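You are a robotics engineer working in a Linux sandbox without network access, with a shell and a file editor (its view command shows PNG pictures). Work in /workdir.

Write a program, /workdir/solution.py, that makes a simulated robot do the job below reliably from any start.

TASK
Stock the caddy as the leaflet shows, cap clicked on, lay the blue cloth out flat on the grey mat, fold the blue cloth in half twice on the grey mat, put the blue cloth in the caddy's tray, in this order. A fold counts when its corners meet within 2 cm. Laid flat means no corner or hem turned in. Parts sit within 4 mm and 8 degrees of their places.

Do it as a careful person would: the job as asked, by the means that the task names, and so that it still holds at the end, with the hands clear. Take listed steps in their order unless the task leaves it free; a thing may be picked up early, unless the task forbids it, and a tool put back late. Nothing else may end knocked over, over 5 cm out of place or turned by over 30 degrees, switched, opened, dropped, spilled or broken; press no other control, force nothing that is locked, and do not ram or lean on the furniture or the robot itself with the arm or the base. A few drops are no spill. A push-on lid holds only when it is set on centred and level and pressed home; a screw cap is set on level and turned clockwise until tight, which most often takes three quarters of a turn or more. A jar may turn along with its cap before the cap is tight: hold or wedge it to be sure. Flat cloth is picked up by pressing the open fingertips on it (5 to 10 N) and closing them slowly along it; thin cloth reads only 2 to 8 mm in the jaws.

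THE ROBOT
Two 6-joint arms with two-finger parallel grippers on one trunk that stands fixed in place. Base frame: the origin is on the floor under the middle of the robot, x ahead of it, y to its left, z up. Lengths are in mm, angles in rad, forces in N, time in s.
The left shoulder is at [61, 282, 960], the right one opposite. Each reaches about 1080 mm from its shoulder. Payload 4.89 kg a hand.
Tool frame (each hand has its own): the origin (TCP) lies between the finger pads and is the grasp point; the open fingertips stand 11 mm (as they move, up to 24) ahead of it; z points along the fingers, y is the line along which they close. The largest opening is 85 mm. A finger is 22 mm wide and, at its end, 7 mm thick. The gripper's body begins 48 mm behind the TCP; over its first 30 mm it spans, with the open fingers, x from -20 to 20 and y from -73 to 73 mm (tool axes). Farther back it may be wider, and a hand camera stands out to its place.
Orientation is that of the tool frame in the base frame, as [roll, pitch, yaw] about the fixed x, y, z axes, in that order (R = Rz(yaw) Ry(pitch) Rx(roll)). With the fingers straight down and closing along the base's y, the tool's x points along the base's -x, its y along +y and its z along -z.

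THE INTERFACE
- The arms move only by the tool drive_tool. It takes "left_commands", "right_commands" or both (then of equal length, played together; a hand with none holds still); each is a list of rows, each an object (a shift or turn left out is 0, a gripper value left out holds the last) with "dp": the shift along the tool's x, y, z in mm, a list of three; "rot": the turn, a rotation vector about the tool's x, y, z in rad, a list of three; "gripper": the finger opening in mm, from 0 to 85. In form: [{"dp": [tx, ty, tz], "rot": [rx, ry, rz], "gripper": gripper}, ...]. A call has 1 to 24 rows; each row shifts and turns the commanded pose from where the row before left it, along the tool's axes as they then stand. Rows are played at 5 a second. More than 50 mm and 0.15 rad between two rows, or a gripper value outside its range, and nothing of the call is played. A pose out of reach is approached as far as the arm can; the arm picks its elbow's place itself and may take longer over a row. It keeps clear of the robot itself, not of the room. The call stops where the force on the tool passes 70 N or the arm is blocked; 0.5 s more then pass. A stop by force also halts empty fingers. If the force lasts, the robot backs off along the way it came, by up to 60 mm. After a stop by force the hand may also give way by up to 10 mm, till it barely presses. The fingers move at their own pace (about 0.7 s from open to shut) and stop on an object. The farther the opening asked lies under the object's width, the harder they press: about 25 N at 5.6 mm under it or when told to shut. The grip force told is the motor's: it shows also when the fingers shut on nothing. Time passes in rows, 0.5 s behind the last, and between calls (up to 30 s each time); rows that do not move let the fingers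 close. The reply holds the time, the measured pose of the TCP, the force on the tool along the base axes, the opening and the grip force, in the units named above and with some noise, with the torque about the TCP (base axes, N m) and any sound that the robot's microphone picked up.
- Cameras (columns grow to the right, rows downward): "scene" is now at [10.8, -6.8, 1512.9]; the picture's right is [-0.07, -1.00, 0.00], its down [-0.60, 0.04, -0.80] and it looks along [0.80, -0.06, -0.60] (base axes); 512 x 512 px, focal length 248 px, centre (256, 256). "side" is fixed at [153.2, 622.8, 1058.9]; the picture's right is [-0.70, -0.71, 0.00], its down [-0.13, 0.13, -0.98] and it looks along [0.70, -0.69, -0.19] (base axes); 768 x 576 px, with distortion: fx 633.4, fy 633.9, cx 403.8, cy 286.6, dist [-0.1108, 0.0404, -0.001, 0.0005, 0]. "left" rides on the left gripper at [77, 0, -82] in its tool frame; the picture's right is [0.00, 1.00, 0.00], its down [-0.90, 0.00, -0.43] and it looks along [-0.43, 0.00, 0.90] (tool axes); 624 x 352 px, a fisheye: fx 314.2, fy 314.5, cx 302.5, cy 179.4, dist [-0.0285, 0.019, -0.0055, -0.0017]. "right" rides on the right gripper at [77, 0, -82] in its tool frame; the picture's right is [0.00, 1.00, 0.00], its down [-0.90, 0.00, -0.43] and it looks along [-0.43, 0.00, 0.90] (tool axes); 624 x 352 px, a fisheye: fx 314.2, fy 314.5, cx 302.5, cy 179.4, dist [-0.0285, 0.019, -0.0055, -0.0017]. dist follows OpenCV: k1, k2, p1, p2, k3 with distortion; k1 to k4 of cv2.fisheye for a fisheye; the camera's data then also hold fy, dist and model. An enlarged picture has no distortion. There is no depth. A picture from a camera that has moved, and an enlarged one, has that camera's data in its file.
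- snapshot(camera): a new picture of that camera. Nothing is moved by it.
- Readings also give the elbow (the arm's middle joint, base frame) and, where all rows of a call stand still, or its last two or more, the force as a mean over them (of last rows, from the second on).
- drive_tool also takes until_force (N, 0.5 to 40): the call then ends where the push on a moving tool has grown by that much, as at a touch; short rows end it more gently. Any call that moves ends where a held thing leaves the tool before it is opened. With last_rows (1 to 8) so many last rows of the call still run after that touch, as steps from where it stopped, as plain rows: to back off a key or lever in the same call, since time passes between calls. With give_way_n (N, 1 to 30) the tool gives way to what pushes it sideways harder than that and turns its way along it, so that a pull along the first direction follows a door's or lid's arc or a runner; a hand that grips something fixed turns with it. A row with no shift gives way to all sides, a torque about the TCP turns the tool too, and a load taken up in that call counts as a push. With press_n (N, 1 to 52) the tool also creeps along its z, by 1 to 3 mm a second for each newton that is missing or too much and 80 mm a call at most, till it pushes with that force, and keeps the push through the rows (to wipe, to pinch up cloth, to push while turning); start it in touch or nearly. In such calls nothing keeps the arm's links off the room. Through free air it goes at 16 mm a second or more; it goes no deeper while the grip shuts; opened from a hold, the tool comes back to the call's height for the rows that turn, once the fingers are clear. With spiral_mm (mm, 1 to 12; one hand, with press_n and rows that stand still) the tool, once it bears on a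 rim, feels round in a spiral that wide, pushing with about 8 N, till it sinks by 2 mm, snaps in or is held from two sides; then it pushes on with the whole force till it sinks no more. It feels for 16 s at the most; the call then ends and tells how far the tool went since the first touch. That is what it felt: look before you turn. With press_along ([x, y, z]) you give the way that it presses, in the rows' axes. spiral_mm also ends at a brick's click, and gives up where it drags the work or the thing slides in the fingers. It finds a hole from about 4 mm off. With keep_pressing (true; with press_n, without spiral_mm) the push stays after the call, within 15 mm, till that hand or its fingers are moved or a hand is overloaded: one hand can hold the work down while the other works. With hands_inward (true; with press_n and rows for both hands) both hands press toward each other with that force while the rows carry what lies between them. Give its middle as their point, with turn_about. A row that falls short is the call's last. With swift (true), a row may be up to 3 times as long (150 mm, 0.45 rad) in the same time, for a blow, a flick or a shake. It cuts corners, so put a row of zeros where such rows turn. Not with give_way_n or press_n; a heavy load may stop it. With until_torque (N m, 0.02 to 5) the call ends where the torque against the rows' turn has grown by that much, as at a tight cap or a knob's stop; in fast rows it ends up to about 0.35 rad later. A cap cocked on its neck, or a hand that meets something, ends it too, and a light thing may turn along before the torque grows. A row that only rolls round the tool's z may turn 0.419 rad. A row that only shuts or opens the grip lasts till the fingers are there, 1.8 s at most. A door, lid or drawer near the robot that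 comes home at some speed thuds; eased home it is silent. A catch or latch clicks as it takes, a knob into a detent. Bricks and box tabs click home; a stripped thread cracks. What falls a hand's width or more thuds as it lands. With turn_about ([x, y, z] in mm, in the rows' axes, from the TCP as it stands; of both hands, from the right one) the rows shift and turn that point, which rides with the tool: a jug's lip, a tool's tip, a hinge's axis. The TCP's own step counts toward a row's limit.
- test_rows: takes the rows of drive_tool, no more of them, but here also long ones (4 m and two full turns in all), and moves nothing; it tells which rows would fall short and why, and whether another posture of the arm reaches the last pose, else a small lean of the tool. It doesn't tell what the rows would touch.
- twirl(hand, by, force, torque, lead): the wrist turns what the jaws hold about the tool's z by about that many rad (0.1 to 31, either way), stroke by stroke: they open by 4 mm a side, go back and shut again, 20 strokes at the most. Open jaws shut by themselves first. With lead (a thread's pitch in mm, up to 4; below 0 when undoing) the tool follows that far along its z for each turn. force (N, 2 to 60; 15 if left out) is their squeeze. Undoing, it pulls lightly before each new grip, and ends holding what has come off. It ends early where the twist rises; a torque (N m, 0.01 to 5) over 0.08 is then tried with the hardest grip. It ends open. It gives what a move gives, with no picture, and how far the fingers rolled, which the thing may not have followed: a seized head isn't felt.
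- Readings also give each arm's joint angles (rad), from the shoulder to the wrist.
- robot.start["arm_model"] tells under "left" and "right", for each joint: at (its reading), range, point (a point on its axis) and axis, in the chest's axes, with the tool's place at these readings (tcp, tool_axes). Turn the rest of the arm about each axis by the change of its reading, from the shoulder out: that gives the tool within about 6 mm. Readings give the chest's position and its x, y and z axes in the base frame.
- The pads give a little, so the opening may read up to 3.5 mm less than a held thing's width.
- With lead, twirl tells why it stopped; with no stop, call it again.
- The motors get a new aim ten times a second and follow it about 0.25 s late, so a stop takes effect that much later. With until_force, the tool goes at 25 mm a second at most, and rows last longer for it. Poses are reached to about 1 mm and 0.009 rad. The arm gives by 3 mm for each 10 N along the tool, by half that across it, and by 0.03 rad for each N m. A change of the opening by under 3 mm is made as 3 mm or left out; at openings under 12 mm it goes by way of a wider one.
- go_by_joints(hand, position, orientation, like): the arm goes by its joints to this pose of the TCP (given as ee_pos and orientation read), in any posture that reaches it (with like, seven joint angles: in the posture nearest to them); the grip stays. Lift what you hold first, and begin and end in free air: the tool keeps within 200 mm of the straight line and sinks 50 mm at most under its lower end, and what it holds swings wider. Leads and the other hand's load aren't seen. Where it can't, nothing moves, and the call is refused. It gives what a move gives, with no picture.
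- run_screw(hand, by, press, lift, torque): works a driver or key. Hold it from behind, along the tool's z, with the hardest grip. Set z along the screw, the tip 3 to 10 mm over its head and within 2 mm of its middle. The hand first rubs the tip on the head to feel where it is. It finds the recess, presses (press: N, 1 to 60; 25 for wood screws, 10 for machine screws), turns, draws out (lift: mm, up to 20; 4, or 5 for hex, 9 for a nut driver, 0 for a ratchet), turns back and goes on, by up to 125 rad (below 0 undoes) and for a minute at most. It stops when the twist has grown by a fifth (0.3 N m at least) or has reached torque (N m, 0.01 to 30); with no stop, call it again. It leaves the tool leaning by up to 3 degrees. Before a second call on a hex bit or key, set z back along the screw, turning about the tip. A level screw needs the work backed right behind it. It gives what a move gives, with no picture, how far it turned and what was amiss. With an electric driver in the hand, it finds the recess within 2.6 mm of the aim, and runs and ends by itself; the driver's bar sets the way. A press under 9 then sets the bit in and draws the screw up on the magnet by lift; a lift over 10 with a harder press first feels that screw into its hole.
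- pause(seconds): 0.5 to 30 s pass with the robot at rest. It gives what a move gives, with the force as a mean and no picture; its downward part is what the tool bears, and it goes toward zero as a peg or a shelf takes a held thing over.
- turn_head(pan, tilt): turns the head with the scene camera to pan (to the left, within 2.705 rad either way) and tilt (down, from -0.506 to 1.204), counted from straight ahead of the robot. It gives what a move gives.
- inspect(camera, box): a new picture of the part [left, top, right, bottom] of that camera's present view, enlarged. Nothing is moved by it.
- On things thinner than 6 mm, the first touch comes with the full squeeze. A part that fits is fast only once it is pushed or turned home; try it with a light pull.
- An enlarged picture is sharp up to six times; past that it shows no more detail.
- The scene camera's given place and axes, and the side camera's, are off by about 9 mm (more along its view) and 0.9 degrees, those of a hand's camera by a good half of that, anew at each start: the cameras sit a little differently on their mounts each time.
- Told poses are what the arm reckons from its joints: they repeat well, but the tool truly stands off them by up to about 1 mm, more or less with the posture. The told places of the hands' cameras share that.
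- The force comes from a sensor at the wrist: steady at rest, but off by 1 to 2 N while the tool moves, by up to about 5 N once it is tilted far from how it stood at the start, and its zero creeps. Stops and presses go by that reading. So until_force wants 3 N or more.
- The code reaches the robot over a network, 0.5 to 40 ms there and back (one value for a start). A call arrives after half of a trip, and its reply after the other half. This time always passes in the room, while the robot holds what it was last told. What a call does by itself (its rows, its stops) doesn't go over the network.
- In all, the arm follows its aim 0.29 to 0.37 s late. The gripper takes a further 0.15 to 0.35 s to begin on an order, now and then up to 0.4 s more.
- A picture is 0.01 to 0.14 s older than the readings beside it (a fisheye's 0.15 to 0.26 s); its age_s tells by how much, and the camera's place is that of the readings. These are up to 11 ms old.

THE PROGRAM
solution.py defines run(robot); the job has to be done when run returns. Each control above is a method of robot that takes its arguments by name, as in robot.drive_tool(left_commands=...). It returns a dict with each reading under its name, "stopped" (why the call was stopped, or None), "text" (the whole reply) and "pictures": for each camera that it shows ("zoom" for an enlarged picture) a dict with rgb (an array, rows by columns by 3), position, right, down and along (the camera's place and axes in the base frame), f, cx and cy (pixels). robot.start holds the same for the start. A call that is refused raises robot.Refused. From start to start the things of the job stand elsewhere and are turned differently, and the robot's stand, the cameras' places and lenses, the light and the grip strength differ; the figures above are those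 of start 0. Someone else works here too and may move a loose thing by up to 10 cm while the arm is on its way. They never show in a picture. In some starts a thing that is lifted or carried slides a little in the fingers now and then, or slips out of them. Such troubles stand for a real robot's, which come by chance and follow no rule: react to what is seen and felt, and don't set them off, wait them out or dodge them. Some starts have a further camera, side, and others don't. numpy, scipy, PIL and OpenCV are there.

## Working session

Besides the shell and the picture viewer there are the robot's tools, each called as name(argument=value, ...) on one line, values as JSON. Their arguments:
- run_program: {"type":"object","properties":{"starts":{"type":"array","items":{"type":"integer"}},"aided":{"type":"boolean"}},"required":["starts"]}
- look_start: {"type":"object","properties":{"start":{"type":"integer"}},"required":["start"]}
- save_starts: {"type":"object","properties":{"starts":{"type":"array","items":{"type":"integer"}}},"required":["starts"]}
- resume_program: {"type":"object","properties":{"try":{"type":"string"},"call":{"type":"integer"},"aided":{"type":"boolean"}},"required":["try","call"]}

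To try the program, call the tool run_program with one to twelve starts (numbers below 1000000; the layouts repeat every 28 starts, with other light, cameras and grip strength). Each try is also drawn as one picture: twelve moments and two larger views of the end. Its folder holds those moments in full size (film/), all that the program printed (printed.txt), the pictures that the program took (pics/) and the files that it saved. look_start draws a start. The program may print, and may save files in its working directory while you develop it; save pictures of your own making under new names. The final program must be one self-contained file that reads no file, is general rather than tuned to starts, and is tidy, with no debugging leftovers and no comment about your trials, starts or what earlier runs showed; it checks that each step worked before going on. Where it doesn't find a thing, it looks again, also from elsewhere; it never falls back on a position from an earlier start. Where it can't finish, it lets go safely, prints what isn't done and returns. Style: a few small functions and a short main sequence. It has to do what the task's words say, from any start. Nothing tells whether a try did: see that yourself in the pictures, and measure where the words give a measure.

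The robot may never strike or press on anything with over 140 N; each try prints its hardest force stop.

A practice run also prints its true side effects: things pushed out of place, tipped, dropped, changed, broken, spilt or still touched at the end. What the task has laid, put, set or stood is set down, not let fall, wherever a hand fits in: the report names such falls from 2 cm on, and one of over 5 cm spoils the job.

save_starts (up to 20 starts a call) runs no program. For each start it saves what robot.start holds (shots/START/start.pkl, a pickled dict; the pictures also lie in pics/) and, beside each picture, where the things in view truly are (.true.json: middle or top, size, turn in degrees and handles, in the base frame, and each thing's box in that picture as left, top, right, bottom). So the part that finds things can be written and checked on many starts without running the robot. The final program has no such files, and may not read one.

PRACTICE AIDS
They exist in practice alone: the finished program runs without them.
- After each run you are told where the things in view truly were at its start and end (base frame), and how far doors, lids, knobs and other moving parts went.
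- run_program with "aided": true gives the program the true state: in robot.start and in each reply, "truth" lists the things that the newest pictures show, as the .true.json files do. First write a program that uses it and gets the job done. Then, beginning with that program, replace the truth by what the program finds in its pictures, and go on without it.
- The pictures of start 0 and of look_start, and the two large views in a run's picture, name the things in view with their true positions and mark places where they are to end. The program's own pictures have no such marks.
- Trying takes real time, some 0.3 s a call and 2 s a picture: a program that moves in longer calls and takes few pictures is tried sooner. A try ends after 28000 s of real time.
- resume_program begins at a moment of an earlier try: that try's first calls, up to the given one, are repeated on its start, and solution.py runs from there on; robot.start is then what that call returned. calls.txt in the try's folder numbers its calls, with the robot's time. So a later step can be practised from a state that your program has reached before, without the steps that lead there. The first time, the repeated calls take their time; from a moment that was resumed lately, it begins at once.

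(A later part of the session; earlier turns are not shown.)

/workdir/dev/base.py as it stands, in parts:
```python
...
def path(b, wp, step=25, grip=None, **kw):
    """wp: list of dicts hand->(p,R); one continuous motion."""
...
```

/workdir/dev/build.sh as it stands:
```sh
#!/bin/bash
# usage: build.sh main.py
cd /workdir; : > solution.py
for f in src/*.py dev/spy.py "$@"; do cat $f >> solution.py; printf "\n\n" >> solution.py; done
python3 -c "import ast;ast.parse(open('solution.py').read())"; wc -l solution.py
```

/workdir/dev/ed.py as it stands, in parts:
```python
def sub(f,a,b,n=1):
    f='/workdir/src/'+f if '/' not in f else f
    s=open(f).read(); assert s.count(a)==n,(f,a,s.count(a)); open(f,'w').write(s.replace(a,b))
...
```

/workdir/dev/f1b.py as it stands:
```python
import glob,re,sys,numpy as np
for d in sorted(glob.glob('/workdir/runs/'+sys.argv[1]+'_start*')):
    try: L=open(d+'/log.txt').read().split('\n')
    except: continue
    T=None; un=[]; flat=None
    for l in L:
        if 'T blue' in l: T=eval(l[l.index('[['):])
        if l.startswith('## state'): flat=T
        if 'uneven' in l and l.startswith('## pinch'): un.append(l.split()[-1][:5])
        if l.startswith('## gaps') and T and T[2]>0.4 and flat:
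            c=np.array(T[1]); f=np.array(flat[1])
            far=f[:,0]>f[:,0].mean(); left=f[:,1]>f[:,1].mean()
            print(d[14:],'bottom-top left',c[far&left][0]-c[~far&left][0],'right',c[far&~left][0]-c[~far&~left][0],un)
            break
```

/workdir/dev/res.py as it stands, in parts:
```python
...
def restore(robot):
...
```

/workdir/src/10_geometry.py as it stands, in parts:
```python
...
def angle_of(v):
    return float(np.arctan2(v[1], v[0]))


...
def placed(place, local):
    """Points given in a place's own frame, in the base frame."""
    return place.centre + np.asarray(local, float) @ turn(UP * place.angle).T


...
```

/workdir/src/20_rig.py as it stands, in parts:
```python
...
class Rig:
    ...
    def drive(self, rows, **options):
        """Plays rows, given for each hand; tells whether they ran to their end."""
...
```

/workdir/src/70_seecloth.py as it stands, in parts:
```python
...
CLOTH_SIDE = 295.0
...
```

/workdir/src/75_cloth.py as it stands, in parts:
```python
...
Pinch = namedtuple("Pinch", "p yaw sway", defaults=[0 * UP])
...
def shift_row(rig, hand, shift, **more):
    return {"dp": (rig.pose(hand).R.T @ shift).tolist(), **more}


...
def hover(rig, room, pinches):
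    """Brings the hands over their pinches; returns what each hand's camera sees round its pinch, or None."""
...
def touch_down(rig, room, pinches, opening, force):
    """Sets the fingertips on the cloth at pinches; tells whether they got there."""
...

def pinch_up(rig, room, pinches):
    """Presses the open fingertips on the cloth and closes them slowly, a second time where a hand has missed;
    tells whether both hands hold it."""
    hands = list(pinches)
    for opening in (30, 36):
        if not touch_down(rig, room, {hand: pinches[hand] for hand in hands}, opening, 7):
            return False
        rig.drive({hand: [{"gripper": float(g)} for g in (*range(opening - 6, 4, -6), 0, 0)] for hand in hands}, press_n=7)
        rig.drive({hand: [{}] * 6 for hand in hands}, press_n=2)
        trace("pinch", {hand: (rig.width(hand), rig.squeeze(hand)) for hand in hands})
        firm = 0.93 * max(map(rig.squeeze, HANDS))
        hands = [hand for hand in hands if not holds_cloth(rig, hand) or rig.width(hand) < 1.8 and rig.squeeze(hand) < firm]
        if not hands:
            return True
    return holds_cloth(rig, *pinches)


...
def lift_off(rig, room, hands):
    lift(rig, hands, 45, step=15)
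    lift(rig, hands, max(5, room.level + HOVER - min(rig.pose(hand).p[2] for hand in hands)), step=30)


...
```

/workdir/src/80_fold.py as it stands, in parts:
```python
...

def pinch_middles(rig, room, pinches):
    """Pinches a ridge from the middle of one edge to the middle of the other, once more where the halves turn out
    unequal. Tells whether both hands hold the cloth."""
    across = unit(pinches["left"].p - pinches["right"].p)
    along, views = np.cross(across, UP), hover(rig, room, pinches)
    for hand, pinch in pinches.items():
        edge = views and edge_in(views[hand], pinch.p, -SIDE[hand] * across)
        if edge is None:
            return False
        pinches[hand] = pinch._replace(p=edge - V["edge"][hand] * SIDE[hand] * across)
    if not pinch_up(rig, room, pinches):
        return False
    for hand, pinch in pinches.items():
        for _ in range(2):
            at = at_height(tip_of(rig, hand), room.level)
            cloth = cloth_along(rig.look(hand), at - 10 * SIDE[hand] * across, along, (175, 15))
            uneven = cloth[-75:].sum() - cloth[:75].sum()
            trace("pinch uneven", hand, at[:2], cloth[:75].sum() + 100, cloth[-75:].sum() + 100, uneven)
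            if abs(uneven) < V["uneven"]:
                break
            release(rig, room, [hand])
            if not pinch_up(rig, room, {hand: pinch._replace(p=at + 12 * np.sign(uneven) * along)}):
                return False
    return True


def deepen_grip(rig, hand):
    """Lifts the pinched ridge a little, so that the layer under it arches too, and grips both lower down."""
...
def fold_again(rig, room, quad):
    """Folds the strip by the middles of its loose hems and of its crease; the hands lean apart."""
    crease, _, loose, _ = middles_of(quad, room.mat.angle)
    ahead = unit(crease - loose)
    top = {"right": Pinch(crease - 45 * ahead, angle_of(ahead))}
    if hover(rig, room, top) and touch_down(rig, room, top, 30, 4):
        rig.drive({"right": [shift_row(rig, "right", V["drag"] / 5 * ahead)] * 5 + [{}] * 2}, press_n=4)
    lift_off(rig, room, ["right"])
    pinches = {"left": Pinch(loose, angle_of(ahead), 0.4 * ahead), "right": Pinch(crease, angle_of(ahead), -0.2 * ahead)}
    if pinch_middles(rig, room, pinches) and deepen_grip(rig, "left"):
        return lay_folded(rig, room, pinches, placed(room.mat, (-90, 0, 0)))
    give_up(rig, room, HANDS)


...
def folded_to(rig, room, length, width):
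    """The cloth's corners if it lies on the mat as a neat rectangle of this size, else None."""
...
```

```bash
cd /workdir; cat src/00_head.py src/10_geometry.py src/20_rig.py src/50_room.py
```

```text
import copy
from collections import namedtuple

import cv2
import numpy as np
from scipy import ndimage
from scipy.optimize import least_squares
from scipy.spatial.transform import Rotation

MAT_SIDE = 400.0
# ---------------------------------------------------------------- geometry

UP = np.array([0.0, 0.0, 1.0])
Pose = namedtuple("Pose", "p R")
Place = namedtuple("Place", "centre angle")     # a point on the table and a heading


def unit(v):
    v = np.asarray(v, float)
    return v / np.linalg.norm(v, axis=-1, keepdims=True)


def heading(angle):
    return np.array([np.cos(angle), np.sin(angle), 0.0])


def angle_of(v):
    return float(np.arctan2(v[1], v[0]))


def wrap(angle, period=2 * np.pi):
    return (angle + period / 2) % period - period / 2


def turn(vector):
    return Rotation.from_rotvec(vector).as_matrix()


def at_height(p, z):
    return np.array([p[0], p[1], z], float)


def placed(place, local):
    """Points given in a place's own frame, in the base frame."""
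    return place.centre + np.asarray(local, float) @ turn(UP * place.angle).T


def facing_down(yaw, lean=0.0):
    """Tool axes with the fingers down. At yaw 0 they close along y and the camera looks ahead;
    lean swings the fingers about their closing line, away from the camera."""
    return turn(UP * yaw) @ turn([0, np.pi - lean, 0])


def tipped(R, angle, toward):
    """Tool axes R with the fingers swung toward a level direction."""
    return turn(angle * np.cross(toward, UP)) @ R


def grid(centre, half, step):
    """Level points round a centre; rows run along x, columns along y."""
    dx, dy = np.meshgrid(*(np.arange(-h, h + step / 2, step) for h in np.broadcast_to(half, 2)), indexing="ij")
    return centre + np.stack([dx, dy, 0 * dx], -1)


# ---------------------------------------------------------------- pictures

class View:
    """A picture and its camera, corrected by `mount` (shift and turn in the camera's own axes) and colour gains."""

    def __init__(self, data, mount, gains=1.0):
        self.data = data
        self.rgb = (np.asarray(data["rgb"]) * gains).astype(np.float32)
        self.told = Rotation.from_matrix(np.column_stack([data[k] for k in ("right", "down", "along")])).as_matrix()
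        self.seat(mount)

    def seat(self, mount):
        self.position = np.asarray(self.data["position"], float) + self.told @ mount[:3]
        self.axes = self.told @ turn(mount[3:])

    def project(self, points):
        d = self.data
        x, y, z = np.moveaxis((np.asarray(points) - self.position) @ self.axes, -1, 0)
        if d.get("model") == "fisheye":
            r = np.hypot(x, y) + 1e-9
            a = np.minimum(np.arctan2(r, z), 1.6)
            scale = a * np.polyval([*d["dist"][::-1], 1.0], a * a) / r
        else:
            scale = 1 / np.maximum(z, 1e-3)
        return np.stack([d["cx"] + d["f"] * scale * x, d["cy"] + d.get("fy", d["f"]) * scale * y], -1) - 0.5

    def sample(self, points, image=None):
        """The picture's values at points in space; NaN outside it."""
        image = self.rgb if image is None else image
        uv = np.clip(self.project(points), -9, 9999).astype(np.float32)
        count = uv.size // 2
        flat = np.resize(uv.reshape(-1, 2), (-(-count // 1024), 1024, 2))
        values = cv2.remap(image, flat, None, cv2.INTER_LINEAR, borderValue=(np.nan,) * 4)
        return values.reshape(-1, *image.shape[2:])[:count].reshape(uv.shape[:-1] + image.shape[2:])

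    def onto(self, points, z):
        """Where the sight lines through points meet the level z."""
        rays = np.asarray(points) - self.position
        return self.position + rays * ((z - self.position[2]) / rays[..., 2])[..., None]

    def pixel_size(self, points):
        return np.linalg.norm(np.asarray(points) - self.position, axis=-1) / self.data["f"]


def largest(mask):
    count, labels, stats, _ = cv2.connectedComponentsWithStats(mask.astype(np.uint8), connectivity=4)
    return labels == 1 + np.argmax(stats[1:, cv2.CC_STAT_AREA]) if count > 1 else np.zeros_like(mask, bool)


def opened(mask, size):
    disc = cv2.getStructuringElement(cv2.MORPH_ELLIPSE, (size, size))
    return cv2.morphologyEx(mask.astype(np.uint8), cv2.MORPH_OPEN, disc) > 0
# ---------------------------------------------------------------- the robot

HANDS = ("left", "right")
SIDE = {"left": 1.0, "right": -1.0}


class Trouble(Exception):
    """A step has failed for good."""


def tip_ahead(opening):
    """How far the fingertips stand ahead of the TCP."""
    return 11 + 13 * (1 - (opening / 85.0) ** 2.6)


def yaw_of(R):
    return wrap(angle_of(R[:, 1]) - np.pi / 2)


def raised(pose, dz):
    return Pose(pose.p + UP * dz, pose.R)


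def between(a, b, t):
    """A pose on the way from a to b; the wrist never turns through its half-turn stop."""
    yaw_a, yaw_b = yaw_of(a.R), yaw_of(b.R)
    A, B = turn(-UP * yaw_a) @ a.R, turn(-UP * yaw_b) @ b.R
    swing = Rotation.from_matrix(A.T @ B).as_rotvec()
    return Pose(a.p + t * (b.p - a.p), turn(UP * (yaw_a + t * (yaw_b - yaw_a))) @ A @ turn(t * swing))


def row_between(a, b):
    return {"dp": (a.R.T @ (b.p - a.p)).tolist(), "rot": Rotation.from_matrix(a.R.T @ b.R).as_rotvec().tolist()}


def slack(hand, pose):
    """How much reach the arm has to spare at a pose, in mm."""
    fingers = pose.R[:, 2]
    wrist = pose.p - 242 * fingers - [60, 420 * SIDE[hand], 960]
    swing = angle_of(wrist) + SIDE[hand] * np.arcsin(min(1, 127 / np.hypot(*wrist[:2])))
    normal = heading(swing + np.pi / 2)
    joint = wrist - 100 * unit(np.cross(fingers, normal))
    return 803 - np.linalg.norm(joint - normal * (joint @ normal))


def rest_pose(hand):
    return Pose(np.array([600.0, 480 * SIDE[hand], 1100]), facing_down(0))


class Rig:
    """The robot, its latest readings and the seats of its cameras."""

    def __init__(self, robot):
        self.robot = robot
        self.reading = robot.start
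        self.sounds = ""
        self.lenses = dict(robot.start["pictures"])
        self.seen_from = {hand: self.pose(hand) for hand in HANDS}
        self.mounts = {camera: np.zeros(6) for camera in ("scene", *HANDS)}
        self.gains = dict.fromkeys(self.mounts, 1.0)

    def pose(self, hand):
        return Pose(np.array(self.reading[hand + "_ee_pos"], float),
                    Rotation.from_euler("xyz", self.reading[hand + "_orientation"]).as_matrix())

    def width(self, hand):
        return self.reading[hand + "_gripper_width"]

    def squeeze(self, hand):
        return self.reading[hand + "_grasp_force"]

    def heard_click(self):
        return any(word in self.sounds for word in ("snap", "click"))

    def drive(self, rows, **options):
        """Plays rows, given for each hand; tells whether they ran to their end."""
        count = len(next(iter(rows.values())))
        for k in range(0, count, 24):
            commands = {hand + "_commands": rows[hand][k:k + 24] for hand in rows}
            self.reading = self.robot.drive_tool(**commands, **options)
            self.sounds += str(self.reading.get("heard", ""))
            if self.reading["stopped"] or k + 24 < count and any("out of reach" in key for key in self.reading):
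                return False
        return True

    def follow(self, *goals, step=40.0, grip=None, exact=False, **options):
        """Moves through goals, each a pose for one or both hands; tells whether the last was reached."""
        now = {hand: self.pose(hand) for hand in goals[0]}
        rows = {hand: [] for hand in now}
        for goal in goals:
            count = 1
            for hand, pose in goal.items():
                angle = 20 * np.linalg.norm(row_between(now[hand], between(now[hand], pose, 0.05))["rot"])
                count = max(count, np.linalg.norm(pose.p - now[hand].p) / step, angle / 0.13)
            for hand, pose in goal.items():
                way = [between(now[hand], pose, t) for t in np.linspace(0, 1, int(np.ceil(count)) + 1)]
                rows[hand] += [row_between(a, b) for a, b in zip(way, way[1:])]
            now = goal
        for hand in rows:
            rows[hand] += [{}] * (3 if exact else 0)
            if grip is not None:
                rows[hand][0]["gripper"] = float(grip)
        if not self.drive(rows, **options):
            return False
        left = {hand: [row_between(self.pose(hand), pose), {}, {}] for hand, pose in now.items()}
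        error = max(max(np.linalg.norm(row["dp"]), 100 * np.linalg.norm(row["rot"])) for row, _, _ in left.values())
        return error < 8 and (not exact or error < 0.5 or self.drive(left))

    def move(self, hand, *poses, **options):
        return self.follow(*({hand: pose} for pose in poses), **options)

    def grip(self, hands, opening):
        return self.drive({hand: [{"gripper": float(opening)}, {}] for hand in hands})

    def over(self, hand, pose, level):
        """The way to a pose: up to a level, across, and down."""
        now = self.pose(hand)
        return [Pose(at_height(now.p, max(level, now.p[2])), now.R)][:int(now.p[2] < level - 5)] + \
               [Pose(at_height(pose.p, max(level, pose.p[2])), pose.R), pose][:1 + int(pose.p[2] < level - 5)]

    def turn_head(self, pan, tilt):
        self.reading = self.robot.turn_head(pan=float(pan), tilt=float(tilt))
        self.look("scene")

    def lens(self, camera):
        """The camera as it stands now, with its last picture."""
        data = dict(self.lenses[camera])
        if camera in HANDS:
            then, now = self.seen_from[camera], self.pose(camera)
            R = now.R @ then.R.T
            data.update({key: R @ data[key] for key in ("right", "down", "along")})
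            data["position"] = now.p + R @ (np.asarray(data["position"]) - then.p)
        return View(data, self.mounts[camera], self.gains[camera])

    def look(self, camera, at=None):
        """A new picture; enlarged on the points `at`, if they are given."""
        if at is None:
            data = self.lenses[camera] = self.robot.snapshot(camera=camera)["pictures"][camera]
            if camera in HANDS:
                self.seen_from[camera] = self.pose(camera)
        else:
            lens = self.lens(camera)
            uv = lens.project(np.reshape(at, (-1, 3)))
            size = np.array(lens.rgb.shape[1::-1])
            low = np.clip(uv.min(0), 0, size - 60)
            box = np.r_[low, np.clip(uv.max(0), low + 60, size)]
            data = self.robot.inspect(camera=camera, box=[int(v) for v in box])["pictures"]["zoom"]
        return View(data, self.mounts[camera], self.gains[camera])
# ---------------------------------------------------------------- what is on the table

HOVER = 150.0                                   # TCP over the table, with the fingers clear of all parts


class Room:
    def __init__(self, mat, table):
        self.mat, self.table = mat, table
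        self.level = mat.centre[2]
        self.caddy = None
        self.cloth = mat.centre                 # where the cloth was last seen or put
        self.tried = []                         # tips of the cloth that were of no use
        self.lies = {}                          # where each loose part was last seen or put
        self.seated = []
        self.walls, self.heap = [], []          # balls for the leaflet, and for the cloth

    def home(self, part):
        """Where a part belongs."""
        return Lie(placed(self.caddy, at_height(SOCKETS[part.socket], FLOOR + CAP_SEAT * (part is CAP))), UP)

    def balls(self, but=None, paint=None):
        """The parts and the sockets as balls; with a paint, only the pieces that have it."""
        lies = {**self.lies, **{part: self.home(part) for part in self.seated}}
        balls = [ball for part, lie in lies.items() if part is not but for ball in part.balls(lie, paint)]
        if paint in ("white", None):
            balls += [(*placed(self.caddy, at - UP * r), r) for at, (_, r) in zip(SOCKETS, SOCKET_RADII)]
        if paint is None:
            balls += [(*placed(self.caddy, top - UP * 4), 4) for top, _ in OUTLINE]
        return balls

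    def level_at(self, p):
        """The height of what lies under a point: the table, or the caddy's floor."""
        x, y, _ = (p - self.caddy.centre) @ turn(UP * self.caddy.angle)
        return self.level + FLOOR * bool(-108 < x < 158 and abs(y) < 108)


def rest(rig, *hands):
    """Takes hands up and out of the head's view; one that the other was in the way of goes again."""
    for hand in hands * 2:
        if np.linalg.norm(rig.pose(hand).p - rest_pose(hand).p) > 20:
            rig.move(hand, *rig.over(hand, rest_pose(hand), 940), step=48)


def camera_over(hand, target, height, yaws):
    """A pose in reach from which the hand's camera sees a point in the middle of its picture."""
    poses = []
    for lean in (0.0, 0.2, 0.4, 0.6):
        for yaw in yaws:
            R = facing_down(yaw, lean)
            sight = R @ unit([-0.3, 0, 1])
            poses.append(Pose(target + sight * height / sight[2] - R @ [77, 0, -82], R))
    return next((pose for pose in poses if slack(hand, pose) > 0 and pose.p[0] > 450), None)


def sightings(rig, room, first=None):
    """Yields views of the table, each with the middle and reach of the patch that it shows:
    from the head, and then from the hands."""
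    patches = [room.mat.centre + [40, dy, 0] for dy in (400, 0, -400, 800, -800)]
    patches = [patch for patch in patches if within(room.table, patch) > 80]
    if first is not None:
        patches.sort(key=lambda patch: np.linalg.norm(patch - first))
    rest(rig, *HANDS)
    for patch in patches:
        yield rig.look("scene", at=grid(patch + UP * 20, 270, 270)), patch, 270
    for patch in patches:
        hand = "left" if patch[1] > 0 else "right"
        for yaw in (0.0, -SIDE[hand]):
            pose = camera_over(hand, patch, 400, [yaw])
            if pose and rig.move(hand, *rig.over(hand, pose, room.level + 250), grip=85, exact=True):
                yield rig.look(hand), patch, 270
        rest(rig, hand)


def note_clutter(room, view, patch, reach):
    """Notes the cloth, and the foot of the standing leaflet, as things to keep clear of."""
    points = grid(patch + [60, 0, 0], (reach + 60, reach), 6)
    rgb = view.sample(points)
    on_mat = abs((points - room.mat.centre) @ turn(UP * room.mat.angle))[..., :2].max(-1) < MAT_SIDE / 2 + 8
    pale = ndimage.binary_closing((painted("white", rgb) > 0.3) & ~on_mat, iterations=2)
    pale = ndimage.binary_opening(pale, np.ones((25, 6)))
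    foot = pale & ~np.roll(pale, 1, 0) & (np.linalg.norm(points - room.caddy.centre, axis=-1) > 210)
    heap = view.onto(points[opened(painted("blue", rgb) > 0.5, 3)][::3], room.level + 22)
    room.heap = [b for b in room.heap if abs(b[1] - patch[1]) > reach] + [np.r_[p, 10] for p in heap]
    room.walls = [b for b in room.walls if abs(b[1] - patch[1]) > reach] + \
                 [np.r_[p + UP * z, 4] for p in points[foot][::2] for z in range(10, 270, 30)]


def spot(room, part, view, near, reach, lying=False, needed=0.4):
    """Looks for a loose part in one view and notes it; tells how well it fits there, or 0."""
    view = only_table(view, room.table, room.level, room.balls(but=part, paint=part.body))
    near = at_height(near, room.level_at(near))
    lie, score = find_standing(part, view, near, reach)
    if lying and score < 0.55:
        fallen, fit = find_lying(part, view, near, reach)
        lie, score = (fallen, fit) if fit > score + 0.15 else (lie, score)
    trace("spot", part.name, lie, score)
    if score > needed:
        room.lies[part] = lie
    return score * (score > needed)


def survey(rig, room):
    """Looks over the table till all loose parts are found; the clearest sight of each counts."""
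    fits = {part: 0.4 for part in SEARCH_ORDER if part not in room.seated}
    room.lies.clear()
    for view, patch, reach in sightings(rig, room):
        from_head = view.position[0] < 300
        if from_head:
            note_clutter(room, view, patch, reach)
        for part, fit in fits.items():
            if fit < 0.55:
                fits[part] = spot(room, part, view, patch, reach, lying=True, needed=fit) or fit
        if min(fits.values()) > (0.55 if from_head else 0.4):
            return


def survey_caddy(rig, room):
    first = room.caddy.centre if room.caddy else room.mat.centre - [0, 400, 0]
    for view, patch, reach in sightings(rig, room, first):
        caddy, score = find_caddy(view, patch, reach)
        trace("caddy", caddy, score)
        if score > 0.6:
            room.caddy = caddy
            return
    raise Trouble("the caddy is not found")


def touch_table(rig, hand, spot):
    """The table's height, felt with the shut fingertips."""
    start = Pose(spot + UP * (tip_ahead(0) + 45), facing_down(0))
    rig.move(hand, *rig.over(hand, start, spot[2] + 220), grip=0)
    for depth, step in ((100, 5), (8, 1)):
        rig.move(hand, raised(rig.pose(hand), -depth), step=step, until_force=4)
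        if not rig.reading["stopped"]:
            raise Trouble("the table is not felt")
        level = rig.pose(hand).p[2] - tip_ahead(0) + 0.3 * max(0, rig.reading[hand + "_wrist_force"][2])
        rig.move(hand, raised(rig.pose(hand), 4))
    return level


def get_bearings(rig):
    """Finds the mat and the table's height, and by them how the three cameras truly sit."""
    rest(rig, *HANDS)
    for pan, tilt in ((-0.05, 0.72), (0.3, 0.6), (-0.4, 0.6), (0, 0.95)):
        rig.turn_head(pan, tilt)
        mat = guess_mat(rig.lens("scene"))
        if mat is not None:
            break
    else:
        raise Trouble("the mat is not found")
    overview = rig.look("scene", at=grid(mat.centre, 270, 270))
    _, mat, _ = calibrate([overview], mat, [100, 100, 50, 0.3], (3, 0.005))
    mat = Place(at_height(mat.centre, touch_table(rig, "right", placed(mat, (-80, -60, 0)))), mat.angle)
    found = []
    for hand in ("right", "left"):
        views, s = [], SIDE[hand]
        for dx, dy, height, yaw in ((-90, 0, 290, 0), (-150, -120, 165, 1.57), (-150, 160, 165, -1.57),
                                    (30, 150, 165, -2.6), (40, 140, 165, 0)):
            pose = Pose(placed(mat, (dx, s * dy, height)), facing_down(s * yaw))
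            if slack(hand, pose) > 0 and rig.move(hand, *rig.over(hand, pose, mat.centre[2] + HOVER), grip=85, exact=True):
                views.append(rig.look(hand))
        rest(rig, hand)
        rig.mounts[hand], place, support = calibrate(views, mat, [50, 50, 0.3, 0.1], (5, 0.009))
        trace("calib", hand, rig.mounts[hand], place, support)
        if support < 100:
            raise Trouble("the mat's edges are not seen")
        found.append(place)
        rig.gains[hand] = white_balance(views[0], place)
    mat = Place(at_height(np.mean([place.centre for place in found], 0), mat.centre[2]),
                np.mean([place.angle for place in found]))
    rig.mounts["scene"], _, _ = calibrate([overview], mat, [0.3, 0.3, 0.3, 0.001], (9, 0.016))
    rig.gains["scene"] = white_balance(overview, mat)
    return Room(mat, find_table(rig.lens("scene"), mat.centre[2]))
```

```bash
cd /workdir; mkdir -p dev/old055; cp src/*.py dev/old055/; cat dev/ed.py; cat dev/cl.py | head -40; python3 - <<'E'
import sys; sys.path.insert(0,'dev')
from ed import *
sub('src/75_cloth.py','''def pinch_up(rig, room, pinches):''','''def pinch_up(rig, room, pinches, openings=(30, 36), force=7):''')
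sub('src/75_cloth.py','''    for opening in (30, 36):
        if not touch_down(rig, room, {hand: pinches[hand] for hand in hands}, opening, 7):''','''    for opening in openings:
        if not touch_down(rig, room, {hand: pinches[hand] for hand in hands}, opening, force):''')
sub('src/75_cloth.py','''for hand in hands}, press_n=7)''','''for hand in hands}, press_n=force)''')
sub('src/80_fold.py','def pinch_middles(rig, room, pinches):','def pinch_middles(rig, room, pinches, **how):')
sub('src/80_fold.py','if not pinch_up(rig, room, pinches):','if not pinch_up(rig, room, pinches, **how):')
sub('src/80_fold.py','np.sign(uneven) * along)}):','np.sign(uneven) * along)}, **how):')
sub('src/80_fold.py','''    top = {"right": Pinch(crease - 45 * ahead, angle_of(ahead))}
    if hover(rig, room, top) and touch_down(rig, room, top, 30, 4):
        rig.drive({"right": [shift_row(rig, "right", V["drag"] / 5 * ahead)] * 5 + [{}] * 2}, press_n=4)
    lift_off(rig, room, ["right"])
''','')
sub('src/80_fold.py','''if pinch_middles(rig, room, pinches) and deepen_grip(rig, "left"):''','''if pinch_middles(rig, room, pinches, openings=V["openings"], force=V["force"]):''')
E
cat > /tmp/g2.py <<'E'
V = {"uneven": 15, "gather": 29, "edge": {"left": 13.5, "right": 16}, "peek": 1, "openings": (40, 46), "force": 14}
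def run(robot):
    rig, room = restore(robot)
    room.cloth = placed(room.mat, (-95, 10, 0))
    quad = folded_to(rig, room, CLOTH_SIDE, CLOTH_SIDE / 2)
    fold_again(rig, room, quad)
    quad = folded_to(rig, room, CLOTH_SIDE / 2, CLOTH_SIDE / 2)
E
python3 dev/res.py 048_start16 /tmp/g2.py; ls runs | tail -12
```

```text
def sub(f,a,b,n=1):
    f='/workdir/src/'+f if '/' not in f else f
    s=open(f).read(); assert s.count(a)==n,(f,a,s.count(a)); open(f,'w').write(s.replace(a,b))
def cut(f,a,b,new):
    f='/workdir/src/'+f if '/' not in f else f
    s=open(f).read(); i=s.index(a); j=s.index(b,i) if b else len(s); open(f,'w').write(s[:i]+new+s[j:])
"""cloth digest of logs: python3 dev/cl.py run... ; prints traces with the true corner gaps"""
import sys,re,itertools
import numpy as np
for run in sys.argv[1:]:
    print('==',run); T=None; n=0
    for l in open(f'/workdir/runs/{run}/log.txt'):
        if l.startswith('      T blue'): T=eval(l[l.index('[['):])
        elif l[0].isdigit():
            n=l.split()[0]
            if 'short by' in l or 'blocked' in l or 'left the tool' in l: print('  ',n,l[l.index('!!'):][:150].strip())
        elif re.match(r'## (quad|state|pinch|stretch|kite|gaps|flat|iron|tray)',l):
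            s=''
            if T and re.match(r'## (quad|state|gaps|flat|tray)',l):
                c=np.array(T[1]); s=' | true '+str([int(np.linalg.norm(c[i]-c[j])) for i,j in ((0,1),(1,2),(2,3),(3,0),(0,2),(1,3))])+f' open {T[2]} top {T[3]-740:.0f}'
            print(n,re.sub(r'(\d)\.\d+',r'\1',l[3:].strip())[:130] if l[3:7] in('quad','stre','kite') else l[3:].strip()[:130],s)
1693 solution.py
048_start21
048_start23
048_start24
048_start5
048_start8
049_start16
050_start16
051_start16
052_start16
053_start16
054_start16
055_start16
```

resume_program(try="048_start16", call=113, aided=true)

```text
start 16: the program ran to its end; ended at 299 s after 28 calls; force stops 0; side effects: none; picture: runs/056_start16/film.png
truly, at the start (base frame, mm): screen cleaner middle [837.0, 293.0, 786.0], turned -98.0 degrees; dust blower middle [898.0, 281.0, 796.0], turned -104.0 degrees; lens brush middle [944.0, 192.0, 787.0], turned -86.0 degrees; swab tube middle [871.0, 369.0, 781.0], turned -53.0 degrees; sprayer cap middle [862.0, 179.0, 753.0], turned -121.0 degrees; blue cloth middle [756.0, 256.0, 757.0], its own corners [[801.0, 354.0, 741.0], [755.0, 279.0, 741.0], [644.0, 172.0, 741.0], [820.0, 243.0, 741.0]], 21% lying open; grey mat top [825.0, -50.0, 740.0], turned -90.0 degrees; caddy's tray top [775.0, -372.0, 744.0], turned -90.0 degrees; screen care caddy middle [800.0, -372.0, 753.0], turned -90.0 degrees
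truly, at the end (base frame, mm): screen cleaner middle [837.0, 293.0, 786.0], turned -98.0 degrees; dust blower middle [898.0, 281.0, 796.0], turned -104.0 degrees; lens brush middle [944.0, 192.0, 787.0], turned -86.0 degrees; swab tube middle [871.0, 369.0, 781.0], turned -53.0 degrees; sprayer cap middle [862.0, 179.0, 753.0], turned -121.0 degrees; blue cloth middle [741.0, -48.0, 745.0], its own corners [[665.0, 22.0, 745.0], [665.0, 12.0, 743.0], [665.0, 18.0, 743.0], [691.0, 33.0, 741.0]], 26% lying open; grey mat top [825.0, -50.0, 740.0], turned -90.0 degrees; caddy's tray top [775.0, -372.0, 744.0], turned -90.0 degrees; screen care caddy middle [800.0, -372.0, 753.0], turned -90.0 degrees
```

```bash
cd /workdir; python3 dev/cl.py 056_start16; cat dev/pics.py; python3 dev/pics.py 056_start16; grep -v '^ *T' runs/056_start16/log.txt | cut -c1-260 | tail -32
```

```text
== 056_start16
1 gaps 1.071 [153.62 299.45 155.52 301.96] [1.33 2.46 2.73 4.63] 
5 pinch edge [663.76 -38.93] -1.500 
5 pinch edge [818.33 -40.18] 8.500 
11 pinch {'left': (4.0, 11.5), 'right': (3.5, 12.0)} 
12 pinch uneven left [679.47 -39.54] 135.742 136.290 0.548 
13 pinch uneven right [793.15 -39.53] 136.516 137.290 0.774 
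25 gaps 1.092 [160.15 147.8  161.61 153.14] [ 7.58  3.82  2.17 12.52]  | true [10, 6, 30, 28, 4, 33] open 0.26 top 33
"""python3 dev/pics.py RUN [first] [last] -> sheet of a run's pictures"""
import glob,cv2,sys,numpy as np
fs=sorted(glob.glob(f'/workdir/runs/{sys.argv[1]}/pics/*.png'))
a=int(sys.argv[2]) if len(sys.argv)>2 else 0; b=int(sys.argv[3]) if len(sys.argv)>3 else None
fs=fs[a:b]; ims=[]; W,H=400,300
for f in fs:
    im=cv2.imread(f); s=min(W/im.shape[1],H/im.shape[0]); im=cv2.resize(im,None,fx=s,fy=s,interpolation=cv2.INTER_AREA)
    c=np.zeros((H,W,3),np.uint8); c[:im.shape[0],:im.shape[1]]=im; cv2.putText(c,f.split('/')[-1][:-4],(5,15),0,0.5,(0,255,255),1); ims.append(c)
while len(ims)%4: ims.append(ims[0]*0)
cv2.imwrite('/tmp/a.png',np.vstack([np.hstack(ims[i:i+4]) for i in range(0,len(ims),4)]))
1 None inspe camera=scene box=[192, 237, 318, 319]
## gaps 1.071 [153.62 299.45 155.52 301.96] [1.33 2.46 2.73 4.63]
2 250.1 drive left=15 right=15 l[653.7, -38.5, 834.6] F[0.8, -1.5, 1.4] w70.7 g0.1 r[824.9, -41.4, 835.0] F[0.6, 0.6, 0.6] w70.7 g0.0
3 250.9 drive left=1 right=1 l[653.8, -38.4, 834.6] F[0.7, -1.4, 1.6] w70.7 g0.1 r[824.8, -41.2, 835.1] F[0.7, 0.7, 0.5] w70.7 g0.1
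4 None inspe camera=left box=[188, 40, 414, 192]
5 None inspe camera=right box=[205, 97, 383, 262]
## pinch edge [663.76 -38.93] -1.500
## pinch edge [818.33 -40.18] 8.500
6 252.6 drive left=4 right=4 l[667.3, -38.7, 809.9] F[0.8, -0.7, 1.2] w39.7 g0.0 r[798.2, -39.7, 809.9] F[0.6, 0.7, 0.0] w39.7 g0.1
7 253.9 drive left=3 right=3 l[667.2, -38.7, 811.0] F[0.6, -1.0, 1.1] w39.7 g0.1 r[798.3, -39.8, 809.8] F[0.8, 0.9, 0.2] w39.7 g0.0
8 255.4 drive left=4 right=4 l[667.3, -39.7, 771.9] F[0.8, -1.0, 1.7] w39.7 g0.2 r[798.1, -39.9, 771.0] F[1.3, 0.4, 0.3] w39.7 g0.0
9 257.9 drive left=9 right=9 press_n=14 l[671.7, -39.7, 766.7] F[-2.2, -1.2, 14.5] w40.0 g1.3 r[797.6, -39.8, 766.0] F[1.2, -0.9, 14.4] w40.3 g2.2
10 267.2 drive left=7 right=7 press_n=14 l[672.8, -39.7, 768.3] F[0.5, 0.7, 15.8] w4.5 g12.7 r[797.6, -39.6, 767.4] F[0.9, 1.2, 14.1] w4.0 g13.1
11 269.1 drive left=6 right=6 press_n=2 l[670.1, -39.5, 768.6] F[1.9, -1.0, 4.1] w4.0 g11.5 r[797.8, -39.6, 767.7] F[0.2, -0.1, 2.5] w3.5 g12.0
## pinch {'left': (4.0, 11.5), 'right': (3.5, 12.0)}
12 None snaps camera=left
## pinch uneven left [679.47 -39.54] 135.742 136.290 0.548
13 None snaps camera=right
## pinch uneven right [793.15 -39.53] 136.516 137.290 0.774
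14 274.8 drive left=24 right=24 l[591.3, -1.1, 915.4] F[1.6, -1.2, 0.5] w4.0 g10.5 r[687.4, -84.9, 915.8] F[0.1, 1.4, -0.2] w3.5 g12.6
15 278.5 drive left=15 right=15 l[529.1, 15.9, 912.9] F[1.4, 0.0, -0.2] w3.5 g10.2 r[531.1, -110.8, 913.6] F[0.8, 1.5, -0.4] w3.5 g11.6
16 None inspe camera=left box=[167, 111, 443, 254]
17 284.1 drive left=24 right=24 l[739.3, 15.4, 808.2] F[1.5, -1.7, -0.1] w3.5 g9.5 r[742.0, -113.0, 807.9] F[0.4, 2.5, -0.1] w3.5 g11.9
18 286.4 drive left=7 right=7 l[798.1, 14.5, 776.7] F[1.1, -1.1, 3.2] w4.0 g10.3 r[800.2, -113.2, 775.4] F[0.7, 1.5, 2.6] w3.5 g12.2
19 None inspe camera=left box=[168, 111, 443, 254]
20 288.7 drive left=7 right=7 l[822.0, 15.4, 783.0] F[0.5, 1.2, -0.3] w25.9 g0.2 r[824.3, -114.1, 782.9] F[-0.1, 0.3, -0.3] w25.6 g0.0
21 290.0 drive left=3 right=3 l[821.8, 15.3, 828.4] F[1.2, 0.8, 0.0] w25.9 g0.1 r[823.9, -114.1, 827.5] F[0.1, 1.0, -0.4] w25.6 g0.1
22 291.3 drive left=3 right=3 l[821.7, 15.5, 891.0] F[1.7, 0.8, -0.5] w25.9 g0.1 r[824.3, -114.1, 890.7] F[0.3, 1.2, 0.0] w25.6 g0.0
23 295.0 drive left=15 l[599.5, 480.7, 1098.8] F[-0.2, 0.0, -0.2] w25.9 g0.0
24 298.7 drive right=15 r[598.8, -480.3, 1099.7] F[0.1, 0.6, 1.0] w25.6 g0.1
25 None inspe camera=scene box=[194, 237, 320, 318]
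## gaps 1.092 [160.15 147.8  161.61 153.14] [ 7.58  3.82  2.17 12.52]
```

View /tmp/a.png

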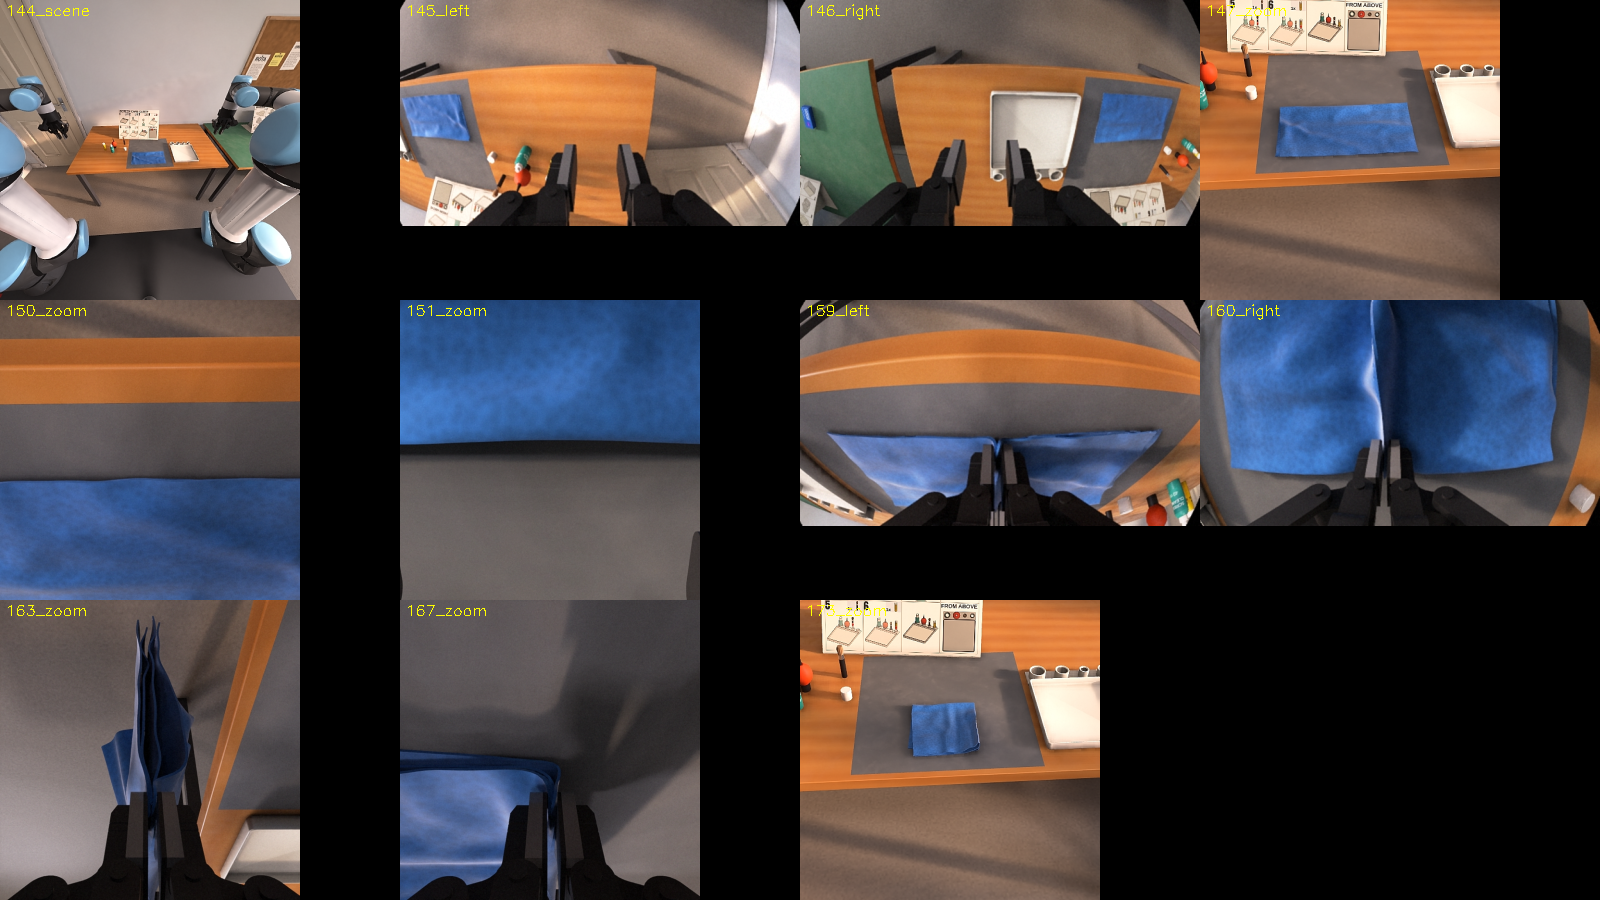

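```bash
cd /workdir; ls runs/056_start16 runs/056_start16/film; grep '^ *T blue' runs/056_start16/log.txt | cut -c1-220; python3 - <<'E'
import cv2,numpy as np,glob
fs=sorted(glob.glob('runs/056_start16/pics/*.png'))
ims=[cv2.imread(f) for f in fs[-3:]]
ims=[cv2.resize(i,None,fx=600/i.shape[0],fy=600/i.shape[0]) for i in ims]
cv2.imwrite('/tmp/a.png',np.hstack(ims))
E
```

```text
runs/056_start16:
calls.txt
film
film.png
log.txt
pics
printed.txt
solution.py

runs/056_start16/film:
00_242s.png
01_242s.png
02_246s.png
03_246s.png
04_246s.png
05_267s.png
06_267s.png
07_284s.png
08_284s.png
09_284s.png
10_299s.png
11_299s.png
      T blue cloth [[734.0, -40.0, 742.0], [[663.0, -191.0, 742.0], [667.0, -184.0, 741.0], [668.0, 112.0, 741.0], [664.0, 102.0, 745.0]], 0.51, 752.0]
      T blue cloth [[735.0, -40.0, 742.0], [[663.0, -191.0, 742.0], [668.0, -183.0, 741.0], [668.0, 111.0, 741.0], [664.0, 101.0, 744.0]], 0.51, 750.0]
      T blue cloth [[736.0, -41.0, 743.0], [[666.0, -177.0, 742.0], [671.0, -170.0, 741.0], [666.0, 94.0, 741.0], [663.0, 81.0, 745.0]], 0.44, 764.0]
      T blue cloth [[735.0, -41.0, 743.0], [[666.0, -177.0, 742.0], [670.0, -170.0, 741.0], [664.0, 94.0, 741.0], [661.0, 81.0, 745.0]], 0.45, 761.0]
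      T blue cloth [[638.0, -43.0, 828.0], [[581.0, -7.0, 755.0], [590.0, -6.0, 753.0], [588.0, 1.0, 751.0], [584.0, 10.0, 775.0]], 0.08, 907.0]
      T blue cloth [[529.0, -46.0, 825.0], [[521.0, 20.0, 752.0], [526.0, 14.0, 751.0], [530.0, 21.0, 749.0], [534.0, 28.0, 772.0]], 0.08, 904.0]
      T blue cloth [[530.0, -46.0, 825.0], [[522.0, 20.0, 752.0], [528.0, 14.0, 751.0], [532.0, 21.0, 749.0], [536.0, 28.0, 772.0]], 0.08, 904.0]
      T blue cloth [[691.0, -48.0, 755.0], [[621.0, 24.0, 746.0], [621.0, 14.0, 744.0], [621.0, 20.0, 743.0], [647.0, 35.0, 741.0]], 0.21, 798.0]
      T blue cloth [[739.0, -49.0, 746.0], [[665.0, 21.0, 745.0], [665.0, 11.0, 743.0], [665.0, 17.0, 743.0], [690.0, 32.0, 741.0]], 0.24, 773.0]
      T blue cloth [[741.0, -48.0, 745.0], [[665.0, 22.0, 745.0], [665.0, 12.0, 743.0], [665.0, 18.0, 743.0], [691.0, 33.0, 741.0]], 0.26, 773.0]
```

View /tmp/a.png

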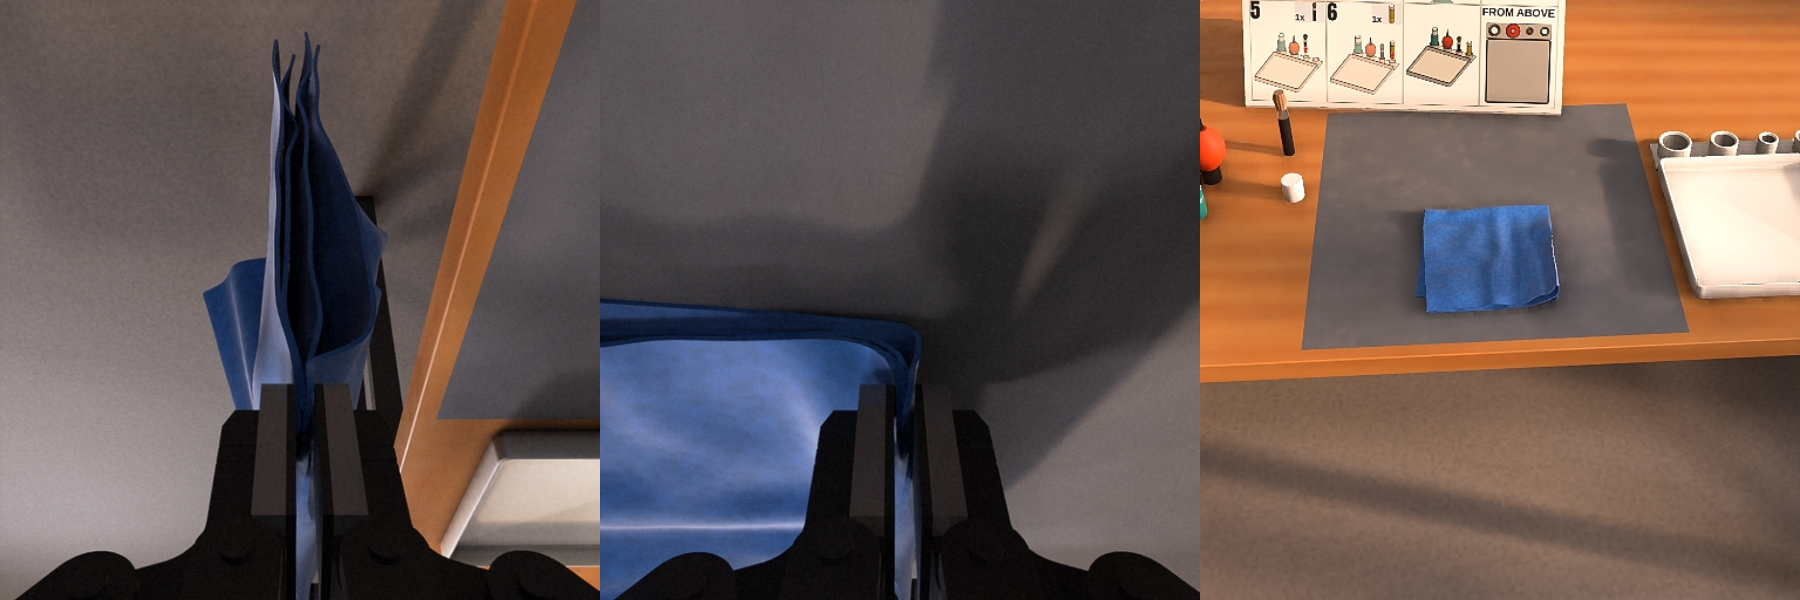

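```bash
cd /workdir; cat > dev/tc.py <<'E'
"""true corners through a run"""
import sys,numpy as np
for run in sys.argv[1:]:
    n=0
    for l in open(f'/workdir/runs/{run}/log.txt'):
        if l[0].isdigit(): n=l.split()[0]
        elif l.startswith('      T blue'):
            T=eval(l[l.index('[['):]); c=np.array(T[1]).astype(int); d=np.linalg.norm((c[:,None]-c)[...,:2],axis=-1).max()
            print(n,' '.join('(%d %d %d)'%tuple(p) for p in c),'top',int(T[3]),'max %.0f'%d)
        elif l.startswith('## pinch') or l.startswith('## gaps') or l.startswith('## tray'): print('  ',l[3:].strip())
E
sed -i 's/"left": 13.5/"left": 52/' /tmp/g2.py; python3 dev/res.py 048_start16 /tmp/g2.py; python3 dev/f1b.py '04[678]' | tail -32
```

```text
1693 solution.py
047_start13 bottom-top left [ 0.  9. -5.] right [ 2.  1. -2.] ['0.839', '-2.48']
047_start16 bottom-top left [ 4. -1. -1.] right [-1. -3. -6.] ['-2.87', '-2.61']
047_start24 bottom-top left [ 2.  9. -4.] right [ 2.  6. -2.] ['-1.83', '4.903']
047_start5 bottom-top left [ 1. 12. -4.] right [ 3.  5. -1.] ['2.355', '-0.41']
048_start10 bottom-top left [ 5. -1. -2.] right [ 0. -6. -9.] ['2.484', '-2.58']
048_start16 bottom-top left [ 4. 10. -4.] right [ 4.  7. -1.] ['-0.03', '0.452']
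048_start23 bottom-top left [ 2. -3. -1.] right [ 2. -5. -2.] ['0.806', '1.161']
048_start24 bottom-top left [ 2. 10. -5.] right [17. 19. -4.] ['5.355', '-0.93']
048_start5 bottom-top left [ 3. -4. -1.] right [ 3. -8.  0.] ['-0.22', '-1.58']
048_start8 bottom-top left [ 3.  7. -4.] right [3. 6. 0.] ['3.226', '-3.45']
```

resume_program(try="048_start16", call=113, aided=true)

```text
start 16: the program ran to its end; ended at 298 s after 28 calls; force stops 0; side effects: none; picture: runs/057_start16/film.png
truly, at the start (base frame, mm): screen cleaner middle [837.0, 293.0, 786.0], turned -98.0 degrees; dust blower middle [898.0, 281.0, 796.0], turned -104.0 degrees; lens brush middle [944.0, 192.0, 787.0], turned -86.0 degrees; swab tube middle [871.0, 369.0, 781.0], turned -53.0 degrees; sprayer cap middle [862.0, 179.0, 753.0], turned -121.0 degrees; blue cloth middle [756.0, 256.0, 757.0], its own corners [[801.0, 354.0, 741.0], [755.0, 279.0, 741.0], [644.0, 172.0, 741.0], [820.0, 243.0, 741.0]], 21% lying open; grey mat top [825.0, -50.0, 740.0], turned -90.0 degrees; caddy's tray top [775.0, -372.0, 744.0], turned -90.0 degrees; screen care caddy middle [800.0, -372.0, 753.0], turned -90.0 degrees
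truly, at the end (base frame, mm): screen cleaner middle [837.0, 293.0, 786.0], turned -98.0 degrees; dust blower middle [898.0, 281.0, 796.0], turned -104.0 degrees; lens brush middle [944.0, 192.0, 787.0], turned -86.0 degrees; swab tube middle [871.0, 369.0, 781.0], turned -53.0 degrees; sprayer cap middle [862.0, 179.0, 753.0], turned -121.0 degrees; blue cloth middle [743.0, -31.0, 745.0], its own corners [[670.0, 43.0, 745.0], [668.0, 31.0, 743.0], [668.0, 37.0, 742.0], [690.0, 49.0, 741.0]], 26% lying open; grey mat top [825.0, -50.0, 740.0], turned -90.0 degrees; caddy's tray top [775.0, -372.0, 744.0], turned -90.0 degrees; screen care caddy middle [800.0, -372.0, 753.0], turned -90.0 degrees
```

```bash
cd /workdir; python3 dev/tc.py 057_start16; python3 dev/pics.py 057_start16 4
```

```text
   gaps 1.071 [153.62 299.45 155.52 301.96] [1.33 2.46 2.73 4.63]
   pinch edge [663.76 -38.93] -1.500
   pinch edge [818.33 -40.18] 8.500
8 (663 -191 742) (667 -184 741) (668 112 741) (664 102 745) top 751 max 303
9 (663 -190 742) (668 -183 741) (668 110 741) (665 100 745) top 751 max 300
10 (667 -174 742) (671 -169 741) (671 96 741) (669 80 746) top 768 max 270
11 (666 -173 742) (670 -168 741) (671 96 741) (669 79 746) top 768 max 269
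   pinch {'left': (3.5, 12.2), 'right': (4.0, 11.1)}
   pinch uneven left [718.51 -39.55] 135.419 134.226 -1.194
   pinch uneven right [792.2  -40.21] 134.548 135.419 0.871
14 (575 9 758) (586 7 755) (585 13 753) (586 21 770) top 905 max 16
15 (519 44 756) (524 31 752) (527 38 750) (534 43 768) top 903 max 16
16 (520 44 756) (525 32 752) (528 38 750) (535 43 768) top 903 max 15
17 (626 47 744) (625 34 743) (625 40 742) (648 52 741) top 798 max 29
18 (668 44 744) (668 31 743) (668 37 742) (690 49 741) top 771 max 28
20 (670 43 745) (668 31 743) (668 37 742) (690 49 741) top 771 max 28
   gaps 1.085 [158.22 146.96 166.39 147.98] [ 6.02  2.62  4.7  10.25]
```

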